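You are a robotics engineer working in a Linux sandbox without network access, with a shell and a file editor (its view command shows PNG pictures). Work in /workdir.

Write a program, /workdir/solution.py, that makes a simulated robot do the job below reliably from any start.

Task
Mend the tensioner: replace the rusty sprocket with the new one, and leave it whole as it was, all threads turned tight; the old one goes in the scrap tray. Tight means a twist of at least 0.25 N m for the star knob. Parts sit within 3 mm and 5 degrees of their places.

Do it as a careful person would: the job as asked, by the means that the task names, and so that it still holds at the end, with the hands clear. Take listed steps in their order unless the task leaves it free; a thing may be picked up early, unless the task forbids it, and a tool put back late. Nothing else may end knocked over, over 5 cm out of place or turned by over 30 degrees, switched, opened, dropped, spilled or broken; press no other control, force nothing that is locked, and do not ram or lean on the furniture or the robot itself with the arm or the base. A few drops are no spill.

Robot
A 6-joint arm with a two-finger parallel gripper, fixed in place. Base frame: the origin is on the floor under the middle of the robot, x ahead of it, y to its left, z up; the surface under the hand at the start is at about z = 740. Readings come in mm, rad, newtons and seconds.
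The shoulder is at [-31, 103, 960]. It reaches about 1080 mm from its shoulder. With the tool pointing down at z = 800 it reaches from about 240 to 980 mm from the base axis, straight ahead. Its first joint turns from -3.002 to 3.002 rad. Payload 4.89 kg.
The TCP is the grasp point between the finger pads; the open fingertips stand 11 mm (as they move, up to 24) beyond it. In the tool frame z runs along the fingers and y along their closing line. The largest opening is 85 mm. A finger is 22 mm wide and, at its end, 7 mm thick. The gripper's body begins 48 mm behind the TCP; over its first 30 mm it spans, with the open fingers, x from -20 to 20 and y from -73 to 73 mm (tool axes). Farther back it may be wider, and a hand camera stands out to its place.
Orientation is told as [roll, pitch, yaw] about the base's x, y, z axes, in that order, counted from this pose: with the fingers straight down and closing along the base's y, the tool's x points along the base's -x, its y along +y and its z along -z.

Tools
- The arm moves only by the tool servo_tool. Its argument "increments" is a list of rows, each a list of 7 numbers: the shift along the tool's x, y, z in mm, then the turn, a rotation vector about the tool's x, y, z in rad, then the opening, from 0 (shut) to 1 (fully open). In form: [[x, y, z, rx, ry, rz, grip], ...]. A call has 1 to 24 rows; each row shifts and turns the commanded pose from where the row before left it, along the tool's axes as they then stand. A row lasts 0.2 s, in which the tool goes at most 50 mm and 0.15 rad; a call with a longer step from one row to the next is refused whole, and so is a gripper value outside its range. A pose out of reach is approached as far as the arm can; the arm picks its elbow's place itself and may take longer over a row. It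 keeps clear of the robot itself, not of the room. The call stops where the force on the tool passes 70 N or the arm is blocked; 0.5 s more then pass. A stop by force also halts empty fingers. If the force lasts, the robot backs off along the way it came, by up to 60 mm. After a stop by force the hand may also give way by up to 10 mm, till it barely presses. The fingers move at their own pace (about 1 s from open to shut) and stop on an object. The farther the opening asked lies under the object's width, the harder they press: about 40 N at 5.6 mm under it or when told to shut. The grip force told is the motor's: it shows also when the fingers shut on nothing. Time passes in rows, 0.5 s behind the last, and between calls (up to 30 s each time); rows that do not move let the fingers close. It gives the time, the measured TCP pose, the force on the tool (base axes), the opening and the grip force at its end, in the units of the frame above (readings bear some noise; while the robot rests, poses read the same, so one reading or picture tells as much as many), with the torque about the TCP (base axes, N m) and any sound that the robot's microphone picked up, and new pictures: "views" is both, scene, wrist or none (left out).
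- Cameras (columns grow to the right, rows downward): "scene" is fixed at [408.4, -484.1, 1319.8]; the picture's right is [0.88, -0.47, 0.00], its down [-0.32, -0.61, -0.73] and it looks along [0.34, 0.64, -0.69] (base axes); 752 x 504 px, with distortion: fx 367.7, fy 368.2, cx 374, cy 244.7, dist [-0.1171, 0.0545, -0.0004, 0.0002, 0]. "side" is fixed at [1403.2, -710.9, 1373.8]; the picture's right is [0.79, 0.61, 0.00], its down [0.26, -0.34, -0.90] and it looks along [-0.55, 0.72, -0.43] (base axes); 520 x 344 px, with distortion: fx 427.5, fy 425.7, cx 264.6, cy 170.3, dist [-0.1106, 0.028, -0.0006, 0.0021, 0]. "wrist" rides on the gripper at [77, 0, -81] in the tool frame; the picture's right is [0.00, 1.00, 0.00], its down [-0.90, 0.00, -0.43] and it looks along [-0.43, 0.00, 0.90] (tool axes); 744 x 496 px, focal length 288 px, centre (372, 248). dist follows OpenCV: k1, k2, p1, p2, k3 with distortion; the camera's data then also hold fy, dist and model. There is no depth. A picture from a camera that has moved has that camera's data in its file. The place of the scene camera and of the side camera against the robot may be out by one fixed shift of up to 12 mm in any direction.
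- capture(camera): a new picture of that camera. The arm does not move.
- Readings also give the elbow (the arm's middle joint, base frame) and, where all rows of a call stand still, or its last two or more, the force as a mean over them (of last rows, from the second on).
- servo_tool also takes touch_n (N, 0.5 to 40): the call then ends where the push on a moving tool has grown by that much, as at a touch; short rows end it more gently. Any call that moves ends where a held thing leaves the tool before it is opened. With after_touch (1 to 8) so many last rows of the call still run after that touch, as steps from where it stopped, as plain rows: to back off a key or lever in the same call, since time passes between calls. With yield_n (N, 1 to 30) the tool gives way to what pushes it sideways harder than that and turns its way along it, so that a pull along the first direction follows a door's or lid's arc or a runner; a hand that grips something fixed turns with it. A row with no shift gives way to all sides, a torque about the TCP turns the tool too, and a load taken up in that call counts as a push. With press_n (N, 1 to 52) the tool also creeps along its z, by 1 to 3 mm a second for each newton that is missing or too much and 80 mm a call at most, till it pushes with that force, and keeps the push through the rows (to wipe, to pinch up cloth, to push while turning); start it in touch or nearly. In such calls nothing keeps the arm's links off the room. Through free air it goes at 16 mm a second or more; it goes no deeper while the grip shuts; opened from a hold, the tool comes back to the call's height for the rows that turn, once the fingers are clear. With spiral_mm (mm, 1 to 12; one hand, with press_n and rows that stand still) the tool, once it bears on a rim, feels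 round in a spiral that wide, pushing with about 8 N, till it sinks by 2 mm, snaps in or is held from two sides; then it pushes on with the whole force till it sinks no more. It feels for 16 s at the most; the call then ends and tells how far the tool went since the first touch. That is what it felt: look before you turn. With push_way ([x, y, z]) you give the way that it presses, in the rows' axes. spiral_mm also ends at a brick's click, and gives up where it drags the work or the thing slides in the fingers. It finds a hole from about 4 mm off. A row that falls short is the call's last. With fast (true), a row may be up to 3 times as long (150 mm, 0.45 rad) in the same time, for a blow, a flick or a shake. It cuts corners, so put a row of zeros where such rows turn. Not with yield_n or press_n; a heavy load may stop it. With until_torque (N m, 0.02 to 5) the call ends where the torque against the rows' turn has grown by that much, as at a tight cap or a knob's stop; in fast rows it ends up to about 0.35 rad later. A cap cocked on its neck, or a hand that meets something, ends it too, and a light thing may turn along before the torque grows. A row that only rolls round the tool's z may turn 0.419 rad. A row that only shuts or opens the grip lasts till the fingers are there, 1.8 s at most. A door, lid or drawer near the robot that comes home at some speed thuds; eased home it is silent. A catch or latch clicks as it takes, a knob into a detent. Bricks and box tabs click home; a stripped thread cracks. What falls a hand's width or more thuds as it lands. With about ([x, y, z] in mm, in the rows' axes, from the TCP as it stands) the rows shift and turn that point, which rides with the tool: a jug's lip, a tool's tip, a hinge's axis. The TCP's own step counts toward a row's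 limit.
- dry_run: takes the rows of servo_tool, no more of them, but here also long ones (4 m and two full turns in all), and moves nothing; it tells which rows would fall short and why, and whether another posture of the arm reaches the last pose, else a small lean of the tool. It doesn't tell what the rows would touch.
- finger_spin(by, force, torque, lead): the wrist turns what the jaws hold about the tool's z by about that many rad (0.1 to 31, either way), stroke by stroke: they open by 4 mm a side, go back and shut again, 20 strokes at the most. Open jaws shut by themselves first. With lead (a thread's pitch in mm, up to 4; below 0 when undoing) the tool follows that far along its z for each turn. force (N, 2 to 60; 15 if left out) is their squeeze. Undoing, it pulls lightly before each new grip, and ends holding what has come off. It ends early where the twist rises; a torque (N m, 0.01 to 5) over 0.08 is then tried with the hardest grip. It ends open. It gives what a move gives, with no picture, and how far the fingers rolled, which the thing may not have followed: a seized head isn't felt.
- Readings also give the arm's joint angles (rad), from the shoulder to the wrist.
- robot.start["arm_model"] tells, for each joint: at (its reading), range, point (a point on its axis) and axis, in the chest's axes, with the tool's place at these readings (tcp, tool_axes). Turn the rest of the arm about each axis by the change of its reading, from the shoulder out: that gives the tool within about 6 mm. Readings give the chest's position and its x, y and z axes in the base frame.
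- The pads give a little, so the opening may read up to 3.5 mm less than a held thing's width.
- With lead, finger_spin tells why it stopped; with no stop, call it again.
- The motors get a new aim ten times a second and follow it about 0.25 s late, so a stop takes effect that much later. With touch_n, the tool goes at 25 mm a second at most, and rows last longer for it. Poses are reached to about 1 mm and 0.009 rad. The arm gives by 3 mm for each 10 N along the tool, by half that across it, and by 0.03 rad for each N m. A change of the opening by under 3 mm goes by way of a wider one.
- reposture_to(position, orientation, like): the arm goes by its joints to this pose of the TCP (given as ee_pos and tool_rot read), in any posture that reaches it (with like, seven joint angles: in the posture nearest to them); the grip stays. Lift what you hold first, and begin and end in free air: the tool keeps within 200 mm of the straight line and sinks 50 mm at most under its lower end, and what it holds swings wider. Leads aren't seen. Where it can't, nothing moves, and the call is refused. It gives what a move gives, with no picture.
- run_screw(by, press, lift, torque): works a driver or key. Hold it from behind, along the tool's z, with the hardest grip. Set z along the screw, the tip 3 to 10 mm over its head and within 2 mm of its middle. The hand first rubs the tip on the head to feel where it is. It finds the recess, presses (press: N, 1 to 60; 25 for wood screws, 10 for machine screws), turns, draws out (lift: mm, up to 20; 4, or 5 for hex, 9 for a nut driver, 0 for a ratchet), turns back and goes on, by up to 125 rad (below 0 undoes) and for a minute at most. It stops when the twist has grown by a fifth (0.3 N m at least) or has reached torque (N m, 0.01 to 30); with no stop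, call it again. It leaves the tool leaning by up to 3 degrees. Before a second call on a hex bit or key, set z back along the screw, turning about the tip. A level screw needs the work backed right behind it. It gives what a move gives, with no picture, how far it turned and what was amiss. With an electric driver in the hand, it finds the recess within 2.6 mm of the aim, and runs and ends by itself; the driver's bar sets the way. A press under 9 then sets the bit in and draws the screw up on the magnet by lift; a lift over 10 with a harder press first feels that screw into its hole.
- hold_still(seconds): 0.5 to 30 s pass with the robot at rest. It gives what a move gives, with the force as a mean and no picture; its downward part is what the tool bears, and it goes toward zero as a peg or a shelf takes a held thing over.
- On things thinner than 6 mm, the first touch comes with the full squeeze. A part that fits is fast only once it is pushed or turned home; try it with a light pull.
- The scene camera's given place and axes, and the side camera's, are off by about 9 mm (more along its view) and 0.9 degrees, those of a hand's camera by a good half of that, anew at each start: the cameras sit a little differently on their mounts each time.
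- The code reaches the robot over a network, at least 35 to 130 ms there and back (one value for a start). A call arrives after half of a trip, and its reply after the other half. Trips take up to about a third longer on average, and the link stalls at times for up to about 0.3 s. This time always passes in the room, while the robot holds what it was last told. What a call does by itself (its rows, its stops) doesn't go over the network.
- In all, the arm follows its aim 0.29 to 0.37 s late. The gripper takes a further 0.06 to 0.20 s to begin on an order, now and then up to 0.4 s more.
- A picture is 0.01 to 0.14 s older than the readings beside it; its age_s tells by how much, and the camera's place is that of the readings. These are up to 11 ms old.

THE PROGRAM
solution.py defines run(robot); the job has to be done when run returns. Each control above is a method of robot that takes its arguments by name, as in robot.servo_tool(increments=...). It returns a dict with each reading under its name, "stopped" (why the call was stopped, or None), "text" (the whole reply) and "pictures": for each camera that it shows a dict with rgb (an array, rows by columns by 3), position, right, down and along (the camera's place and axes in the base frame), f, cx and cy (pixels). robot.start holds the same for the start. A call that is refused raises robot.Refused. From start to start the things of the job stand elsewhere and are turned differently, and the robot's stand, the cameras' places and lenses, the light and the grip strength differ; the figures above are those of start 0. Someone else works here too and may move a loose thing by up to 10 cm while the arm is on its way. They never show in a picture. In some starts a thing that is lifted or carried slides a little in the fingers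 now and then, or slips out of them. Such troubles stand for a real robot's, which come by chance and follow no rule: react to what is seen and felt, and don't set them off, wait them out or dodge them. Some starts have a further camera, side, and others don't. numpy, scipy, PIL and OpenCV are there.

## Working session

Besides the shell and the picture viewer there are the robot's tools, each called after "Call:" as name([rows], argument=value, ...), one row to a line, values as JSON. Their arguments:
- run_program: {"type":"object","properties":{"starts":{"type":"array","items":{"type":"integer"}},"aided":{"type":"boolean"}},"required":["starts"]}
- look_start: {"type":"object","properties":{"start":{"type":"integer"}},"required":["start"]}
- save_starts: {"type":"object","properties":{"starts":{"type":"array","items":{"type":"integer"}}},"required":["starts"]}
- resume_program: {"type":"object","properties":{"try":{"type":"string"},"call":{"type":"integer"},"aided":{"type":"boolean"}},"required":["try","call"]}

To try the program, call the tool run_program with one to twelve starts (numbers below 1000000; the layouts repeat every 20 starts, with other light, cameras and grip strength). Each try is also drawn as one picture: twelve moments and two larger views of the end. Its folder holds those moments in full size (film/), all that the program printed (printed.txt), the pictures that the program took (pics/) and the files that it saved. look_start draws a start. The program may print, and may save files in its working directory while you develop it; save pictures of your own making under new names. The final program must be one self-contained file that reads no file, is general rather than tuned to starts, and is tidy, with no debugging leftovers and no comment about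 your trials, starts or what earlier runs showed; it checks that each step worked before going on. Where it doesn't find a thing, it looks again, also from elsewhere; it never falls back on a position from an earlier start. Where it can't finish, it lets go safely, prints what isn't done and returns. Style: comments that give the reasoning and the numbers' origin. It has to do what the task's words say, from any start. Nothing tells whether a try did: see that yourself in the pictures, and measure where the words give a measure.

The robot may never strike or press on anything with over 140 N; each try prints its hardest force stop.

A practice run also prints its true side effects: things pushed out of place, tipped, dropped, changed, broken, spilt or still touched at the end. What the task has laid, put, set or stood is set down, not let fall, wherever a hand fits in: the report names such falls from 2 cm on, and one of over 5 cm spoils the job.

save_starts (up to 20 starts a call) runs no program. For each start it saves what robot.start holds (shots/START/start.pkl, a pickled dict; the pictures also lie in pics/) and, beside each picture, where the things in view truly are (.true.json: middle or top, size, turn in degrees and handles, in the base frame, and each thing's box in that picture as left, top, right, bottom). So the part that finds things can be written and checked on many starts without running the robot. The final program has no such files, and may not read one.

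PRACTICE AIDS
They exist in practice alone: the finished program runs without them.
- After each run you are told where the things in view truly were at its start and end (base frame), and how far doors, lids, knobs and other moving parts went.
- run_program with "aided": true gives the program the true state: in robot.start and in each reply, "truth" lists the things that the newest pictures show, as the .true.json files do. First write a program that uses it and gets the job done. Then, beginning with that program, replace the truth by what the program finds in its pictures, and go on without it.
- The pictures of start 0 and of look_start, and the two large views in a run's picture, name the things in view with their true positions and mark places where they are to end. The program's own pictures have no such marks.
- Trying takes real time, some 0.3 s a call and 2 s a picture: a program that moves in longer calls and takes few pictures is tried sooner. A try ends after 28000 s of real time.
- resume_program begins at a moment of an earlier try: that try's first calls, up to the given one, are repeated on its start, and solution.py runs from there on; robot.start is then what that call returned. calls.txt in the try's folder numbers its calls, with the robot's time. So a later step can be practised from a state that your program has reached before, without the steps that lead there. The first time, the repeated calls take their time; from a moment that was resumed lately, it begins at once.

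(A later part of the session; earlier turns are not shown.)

Call:
run_program(starts=[13430,14531,15632,16733,17834,18935,19036,20137,21240,22343,23445,24551])

```text
start 13430: the program ran to its end; ended at 905 s after 313 calls; force stops 0; side effects: none; picture: runs/032_start13430/film.png
truly, at the start (base frame, mm): new sprocket middle [799.0, 199.0, 750.0], turned -115.0 degrees; chain guard middle [633.0, 173.0, 793.0], turned -45.0 degrees; star knob middle [651.0, 156.0, 814.0], turned -45.0 degrees; rusty sprocket middle [651.0, 155.0, 776.0], turned -45.0 degrees; scrap top [755.0, 33.0, 744.0], turned 90.0 degrees
truly, at the end (base frame, mm): new sprocket middle [650.0, 155.0, 776.0], turned -115.0 degrees; chain guard middle [633.0, 173.0, 793.0], turned -45.0 degrees; star knob middle [651.0, 156.0, 814.0], turned 47.0 degrees; rusty sprocket middle [755.0, 31.0, 754.0], turned -45.0 degrees; scrap top [755.0, 33.0, 744.0], turned 90.0 degrees; scrap tray middle [755.0, 33.0, 755.0], turned 90.0 degrees; leaflet middle [834.0, 426.0, 873.0], turned -44.0 degrees
The new sprocket is on, the knob took 0.44 N m, and the rusty sprocket is in the tray.

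start 14531: the program ran to its end; ended at 861 s after 321 calls; force stops 0; side effects: none; picture: runs/032_start14531/film.png
truly, at the start (base frame, mm): new sprocket middle [889.0, 183.0, 750.0], turned -48.0 degrees; chain guard middle [704.0, 103.0, 793.0], turned -45.0 degrees; star knob middle [721.0, 85.0, 814.0], turned -45.0 degrees; rusty sprocket middle [722.0, 85.0, 776.0], turned -45.0 degrees; scrap top [892.0, -29.0, 744.0], turned 90.0 degrees
truly, at the end (base frame, mm): new sprocket middle [721.0, 84.0, 776.0], turned -48.0 degrees; chain guard middle [703.0, 102.0, 793.0], turned -45.0 degrees; star knob middle [721.0, 85.0, 814.0], turned -72.0 degrees; rusty sprocket middle [892.0, -29.0, 754.0], turned -45.0 degrees; scrap top [892.0, -29.0, 744.0], turned 90.0 degrees; scrap tray middle [892.0, -29.0, 755.0], turned 90.0 degrees; leaflet middle [1024.0, 296.0, 873.0], turned -45.0 degrees
The new sprocket is on, the knob took 0.50 N m, and the rusty sprocket is in the tray.

start 15632: the program ran to its end; ended at 1146 s after 461 calls; force stops 0; side effects: none; picture: runs/032_start15632/film.png
truly, at the start (base frame, mm): new sprocket middle [732.0, 116.0, 750.0], turned -15.0 degrees; chain guard middle [597.0, 138.0, 793.0], turned -45.0 degrees; star knob middle [615.0, 120.0, 814.0], turned -45.0 degrees; rusty sprocket middle [615.0, 120.0, 776.0], turned -45.0 degrees; scrap top [820.0, -42.0, 744.0], turned -45.0 degrees; leaflet middle [772.0, 359.0, 873.0], turned -45.0 degrees
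truly, at the end (base frame, mm): new sprocket middle [615.0, 120.0, 776.0], turned -14.0 degrees; chain guard middle [598.0, 138.0, 793.0], turned -45.0 degrees; star knob middle [615.0, 120.0, 814.0], turned -13.0 degrees; rusty sprocket middle [821.0, -42.0, 754.0], turned -45.0 degrees; scrap top [820.0, -42.0, 744.0], turned -45.0 degrees; scrap tray middle [820.0, -42.0, 755.0], turned -45.0 degrees; leaflet middle [772.0, 359.0, 873.0], turned -45.0 degrees
Trouble: the star knob has left the fingers.
Trouble: the star knob is not in sight.
Trouble: the star knob cannot be gripped where it is seen.
The new sprocket is on, the knob took 0.58 N m, and the rusty sprocket is in the tray.

start 16733: the program ran to its end; ended at 874 s after 336 calls; force stops 0; side effects: none; picture: runs/032_start16733/film.png
truly, at the start (base frame, mm): new sprocket middle [722.0, -350.0, 750.0], turned -42.0 degrees; chain guard middle [570.0, -275.0, 793.0], turned -90.0 degrees; star knob middle [570.0, -300.0, 814.0], turned -90.0 degrees; rusty sprocket middle [570.0, -300.0, 776.0], turned -90.0 degrees; scrap top [582.0, -504.0, 744.0], turned -12.0 degrees
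truly, at the end (base frame, mm): new sprocket middle [571.0, -300.0, 776.0], turned -42.0 degrees; chain guard middle [570.0, -275.0, 793.0], turned -90.0 degrees; star knob middle [570.0, -300.0, 814.0], turned -118.0 degrees; rusty sprocket middle [582.0, -504.0, 754.0], turned -90.0 degrees; scrap top [582.0, -504.0, 744.0], turned -12.0 degrees; scrap tray middle [582.0, -504.0, 755.0], turned -12.0 degrees; leaflet middle [906.0, -262.0, 873.0], turned -90.0 degrees
The new sprocket is on, the knob took 0.43 N m, and the rusty sprocket is in the tray.

start 17834: the program ran to its end; ended at 882 s after 318 calls; force stops 0; side effects: none; picture: runs/032_start17834/film.png
truly, at the start (base frame, mm): new sprocket middle [606.0, 25.0, 750.0], turned -166.0 degrees; chain guard middle [633.0, 173.0, 793.0], turned -45.0 degrees; star knob middle [651.0, 156.0, 814.0], turned -45.0 degrees; rusty sprocket middle [651.0, 155.0, 776.0], turned -45.0 degrees; scrap top [856.0, -7.0, 744.0], turned -45.0 degrees
truly, at the end (base frame, mm): new sprocket middle [650.0, 156.0, 776.0], turned -166.0 degrees; chain guard middle [633.0, 173.0, 793.0], turned -45.0 degrees; star knob middle [651.0, 156.0, 814.0], turned 167.0 degrees; rusty sprocket middle [856.0, -8.0, 754.0], turned -45.0 degrees; scrap top [856.0, -7.0, 744.0], turned -45.0 degrees; scrap tray middle [856.0, -7.0, 755.0], turned -45.0 degrees; leaflet middle [719.0, 395.0, 873.0], turned -51.0 degrees
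The new sprocket is on, the knob took 0.55 N m, and the rusty sprocket is in the tray.

start 18935: the program ran to its end; ended at 866 s after 303 calls; force stops 0; side effects: none; picture: runs/032_start18935/film.png
truly, at the start (base frame, mm): new sprocket middle [561.0, -42.0, 750.0], turned -176.0 degrees; chain guard middle [668.0, 138.0, 793.0], turned -45.0 degrees; star knob middle [686.0, 120.0, 814.0], turned -45.0 degrees; rusty sprocket middle [686.0, 120.0, 776.0], turned -45.0 degrees; scrap top [786.0, -2.0, 744.0], turned 10.0 degrees; scrap tray middle [786.0, -2.0, 755.0], turned 10.0 degrees
truly, at the end (base frame, mm): new sprocket middle [685.0, 120.0, 776.0], turned -177.0 degrees; chain guard middle [668.0, 138.0, 793.0], turned -46.0 degrees; star knob middle [686.0, 120.0, 814.0], turned -71.0 degrees; rusty sprocket middle [786.0, -3.0, 754.0], turned -45.0 degrees; scrap top [786.0, -2.0, 744.0], turned 10.0 degrees; scrap tray middle [786.0, -2.0, 755.0], turned 10.0 degrees; leaflet middle [868.0, 325.0, 873.0], turned -40.0 degrees
The new sprocket is on, the knob took 0.43 N m, and the rusty sprocket is in the tray.

start 19036: the program ran to its end; ended at 845 s after 309 calls; force stops 0; side effects: none; picture: runs/032_start19036/film.png
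truly, at the start (base frame, mm): new sprocket middle [689.0, 7.0, 750.0], turned -59.0 degrees; chain guard middle [597.0, 138.0, 793.0], turned -45.0 degrees; star knob middle [615.0, 120.0, 814.0], turned -45.0 degrees; rusty sprocket middle [615.0, 120.0, 776.0], turned -45.0 degrees; scrap top [820.0, -42.0, 744.0], turned -45.0 degrees; leaflet middle [824.0, 307.0, 873.0], turned -36.0 degrees
truly, at the end (base frame, mm): new sprocket middle [616.0, 120.0, 776.0], turned -59.0 degrees; chain guard middle [597.0, 138.0, 793.0], turned -45.0 degrees; star knob middle [615.0, 120.0, 814.0], turned 169.0 degrees; rusty sprocket middle [820.0, -43.0, 754.0], turned -45.0 degrees; scrap top [820.0, -42.0, 744.0], turned -45.0 degrees; scrap tray middle [820.0, -42.0, 755.0], turned -45.0 degrees; leaflet middle [824.0, 307.0, 873.0], turned -36.0 degrees
The new sprocket is on, the knob took 0.48 N m, and the rusty sprocket is in the tray.

start 20137: the program ran to its end; ended at 902 s after 347 calls; force stops 0; side effects: none; picture: runs/032_start20137/film.png
truly, at the start (base frame, mm): new sprocket middle [510.0, -373.0, 750.0], turned -113.0 degrees; chain guard middle [670.0, -325.0, 793.0], turned -90.0 degrees; star knob middle [670.0, -350.0, 814.0], turned -90.0 degrees; rusty sprocket middle [670.0, -350.0, 776.0], turned -90.0 degrees; scrap top [595.0, -540.0, 744.0], turned -130.0 degrees
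truly, at the end (base frame, mm): new sprocket middle [670.0, -350.0, 776.0], turned -114.0 degrees; chain guard middle [670.0, -325.0, 793.0], turned -90.0 degrees; star knob middle [670.0, -350.0, 814.0], turned 10.0 degrees; rusty sprocket middle [595.0, -539.0, 754.0], turned -90.0 degrees; scrap top [595.0, -540.0, 744.0], turned -130.0 degrees; scrap tray middle [595.0, -540.0, 755.0], turned -130.0 degrees; leaflet middle [981.0, -405.0, 873.0], turned -89.0 degrees
Trouble: the star knob has left the fingers.
The new sprocket is on, the knob took 0.44 N m, and the rusty sprocket is in the tray.

start 21240: the program ran to its end; ended at 781 s after 287 calls; force stops 0; side effects: none; picture: runs/032_start21240/film.png
truly, at the start (base frame, mm): new sprocket middle [813.0, 111.0, 750.0], turned 40.0 degrees; chain guard middle [704.0, 173.0, 793.0], turned -45.0 degrees; star knob middle [721.0, 156.0, 814.0], turned -45.0 degrees; rusty sprocket middle [722.0, 155.0, 776.0], turned -45.0 degrees; scrap top [926.0, -7.0, 744.0], turned -45.0 degrees; leaflet middle [863.0, 461.0, 873.0], turned -25.0 degrees
truly, at the end (base frame, mm): new sprocket middle [721.0, 156.0, 776.0], turned 40.0 degrees; chain guard middle [704.0, 173.0, 793.0], turned -45.0 degrees; star knob middle [721.0, 156.0, 814.0], turned -12.0 degrees; rusty sprocket middle [926.0, -6.0, 754.0], turned -45.0 degrees; scrap top [926.0, -7.0, 744.0], turned -45.0 degrees; scrap tray middle [926.0, -7.0, 755.0], turned -45.0 degrees
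The new sprocket is on, the knob took 0.49 N m, and the rusty sprocket is in the tray.

start 22343: the program ran to its end; ended at 833 s after 313 calls; force stops 0; side effects: none; picture: runs/032_start22343/film.png
truly, at the start (base frame, mm): new sprocket middle [387.0, 562.0, 750.0], turned 120.0 degrees; chain guard middle [275.0, 570.0, 793.0], turned 0.0 degrees; star knob middle [300.0, 570.0, 814.0], turned 0.0 degrees; rusty sprocket middle [301.0, 570.0, 776.0], turned 0.0 degrees; scrap top [509.0, 575.0, 744.0], turned -174.0 degrees; scrap tray middle [509.0, 575.0, 755.0], turned -174.0 degrees
truly, at the end (base frame, mm): new sprocket middle [300.0, 570.0, 776.0], turned 180.0 degrees; chain guard middle [275.0, 570.0, 793.0], turned -1.0 degrees; star knob middle [300.0, 570.0, 814.0], turned 32.0 degrees; rusty sprocket middle [510.0, 575.0, 754.0], turned 0.0 degrees; scrap top [509.0, 575.0, 744.0], turned -174.0 degrees; scrap tray middle [509.0, 575.0, 755.0], turned -174.0 degrees; leaflet middle [290.0, 776.0, 873.0], turned 0.0 degrees
The new sprocket is on, the knob took 0.46 N m, and the rusty sprocket is in the tray.

start 23445: the program ran to its end; ended at 891 s after 324 calls; force stops 0; side effects: none; picture: runs/032_start23445/film.png
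truly, at the start (base frame, mm): new sprocket middle [472.0, -499.0, 750.0], turned 94.0 degrees; chain guard middle [570.0, -425.0, 793.0], turned -90.0 degrees; star knob middle [570.0, -450.0, 814.0], turned -90.0 degrees; rusty sprocket middle [570.0, -450.0, 776.0], turned -90.0 degrees; scrap top [651.0, -623.0, 744.0], turned -7.0 degrees
truly, at the end (base frame, mm): new sprocket middle [570.0, -450.0, 776.0], turned 93.0 degrees; chain guard middle [570.0, -425.0, 793.0], turned -90.0 degrees; star knob middle [570.0, -450.0, 814.0], turned -118.0 degrees; rusty sprocket middle [653.0, -624.0, 754.0], turned -90.0 degrees; scrap top [651.0, -623.0, 744.0], turned -7.0 degrees; scrap tray middle [651.0, -623.0, 755.0], turned -7.0 degrees; leaflet middle [899.0, -386.0, 873.0], turned -83.0 degrees
The new sprocket is on, the knob took 0.56 N m, and the rusty sprocket is in the tray.

start 24551: the program ran to its end; ended at 915 s after 351 calls; force stops 0; side effects: none; picture: runs/032_start24551/film.png
truly, at the start (base frame, mm): new sprocket middle [889.0, 183.0, 750.0], turned -48.0 degrees; chain guard middle [704.0, 103.0, 793.0], turned -45.0 degrees; star knob middle [721.0, 85.0, 814.0], turned -45.0 degrees; rusty sprocket middle [722.0, 85.0, 776.0], turned -45.0 degrees; scrap top [892.0, -29.0, 744.0], turned 90.0 degrees
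truly, at the end (base frame, mm): new sprocket middle [722.0, 85.0, 776.0], turned -42.0 degrees; chain guard middle [704.0, 102.0, 793.0], turned -45.0 degrees; star knob middle [721.0, 85.0, 814.0], turned -66.0 degrees; rusty sprocket middle [892.0, -30.0, 754.0], turned -45.0 degrees; scrap top [892.0, -29.0, 744.0], turned 90.0 degrees; scrap tray middle [892.0, -29.0, 755.0], turned 90.0 degrees; leaflet middle [1024.0, 296.0, 873.0], turned -45.0 degrees
Trouble: the new sprocket has left the fingers.
The new sprocket is on, the knob took 0.52 N m, and the rusty sprocket is in the tray.
```

View /workdir/runs/032_start15632/film.png

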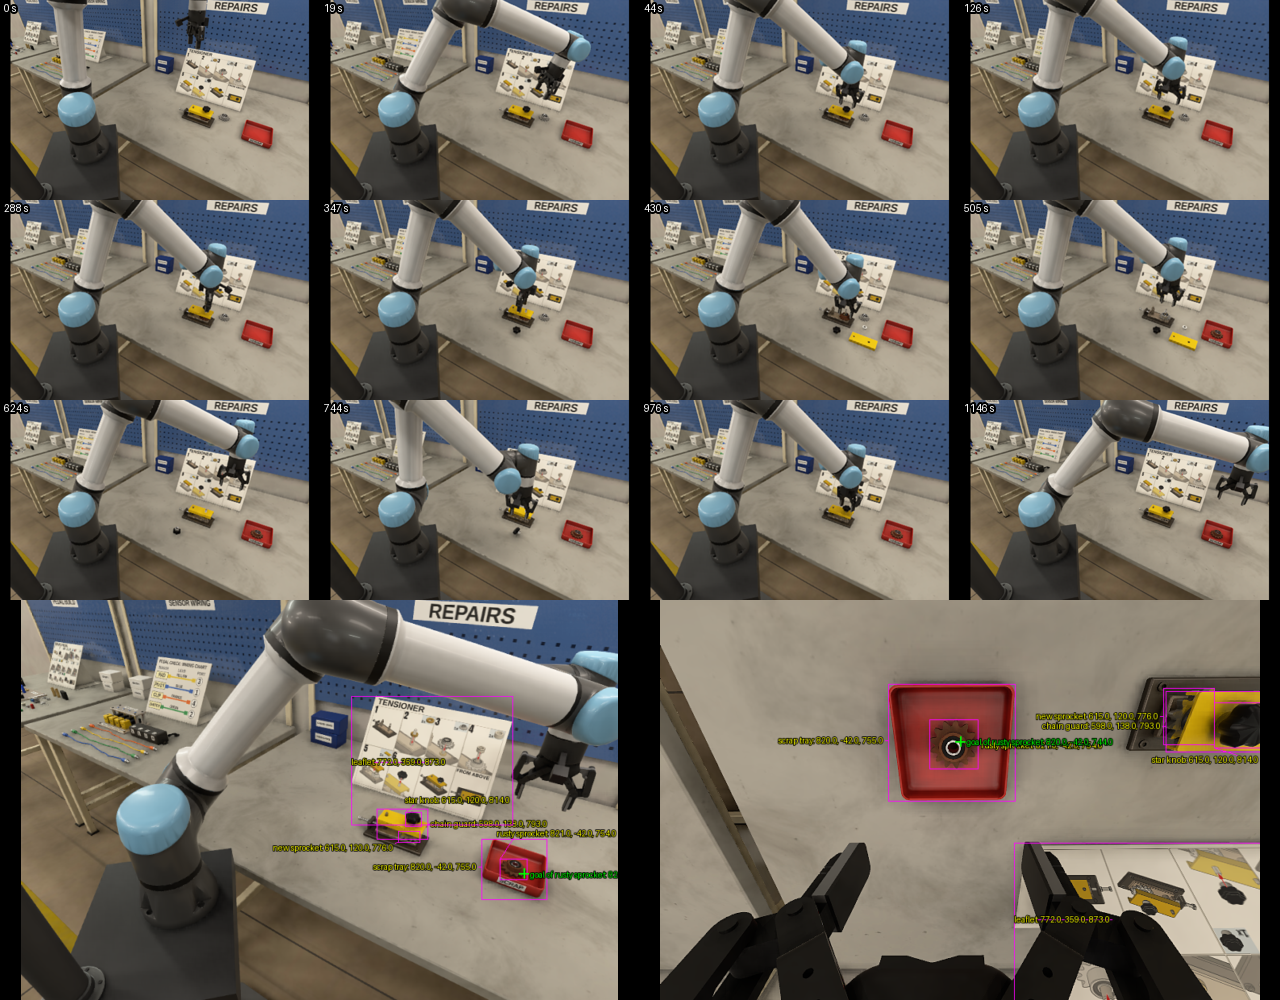

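```bash
cd /workdir && md5sum solution.py runs/031_start1218/solution.py runs/032_start24551/solution.py; grep -H "left the fingers" runs/03[12]_start*/printed.txt; grep -h -o "took [0-9.]*" runs/03[12]_start*/printed.txt | sort | sed -n '1p;$p'; echo; grep -l "Not done" runs/02[25-9]_start*/printed.txt runs/03*_start*/printed.txt; ls -d runs/02[25-9]_start* runs/03*_start* | wc -l
```

```text
c9ef06a54c0ed26f98329286289c4e60  solution.py
c9ef06a54c0ed26f98329286289c4e60  runs/031_start1218/solution.py
c9ef06a54c0ed26f98329286289c4e60  runs/032_start24551/solution.py
runs/031_start3420/printed.txt:Trouble: the chain guard has left the fingers.
runs/031_start5622/printed.txt:Trouble: the new sprocket has left the fingers.
runs/032_start15632/printed.txt:Trouble: the star knob has left the fingers.
runs/032_start20137/printed.txt:Trouble: the star knob has left the fingers.
runs/032_start24551/printed.txt:Trouble: the new sprocket has left the fingers.
took 0.42
took 0.65

runs/027_start77/printed.txt
108
```

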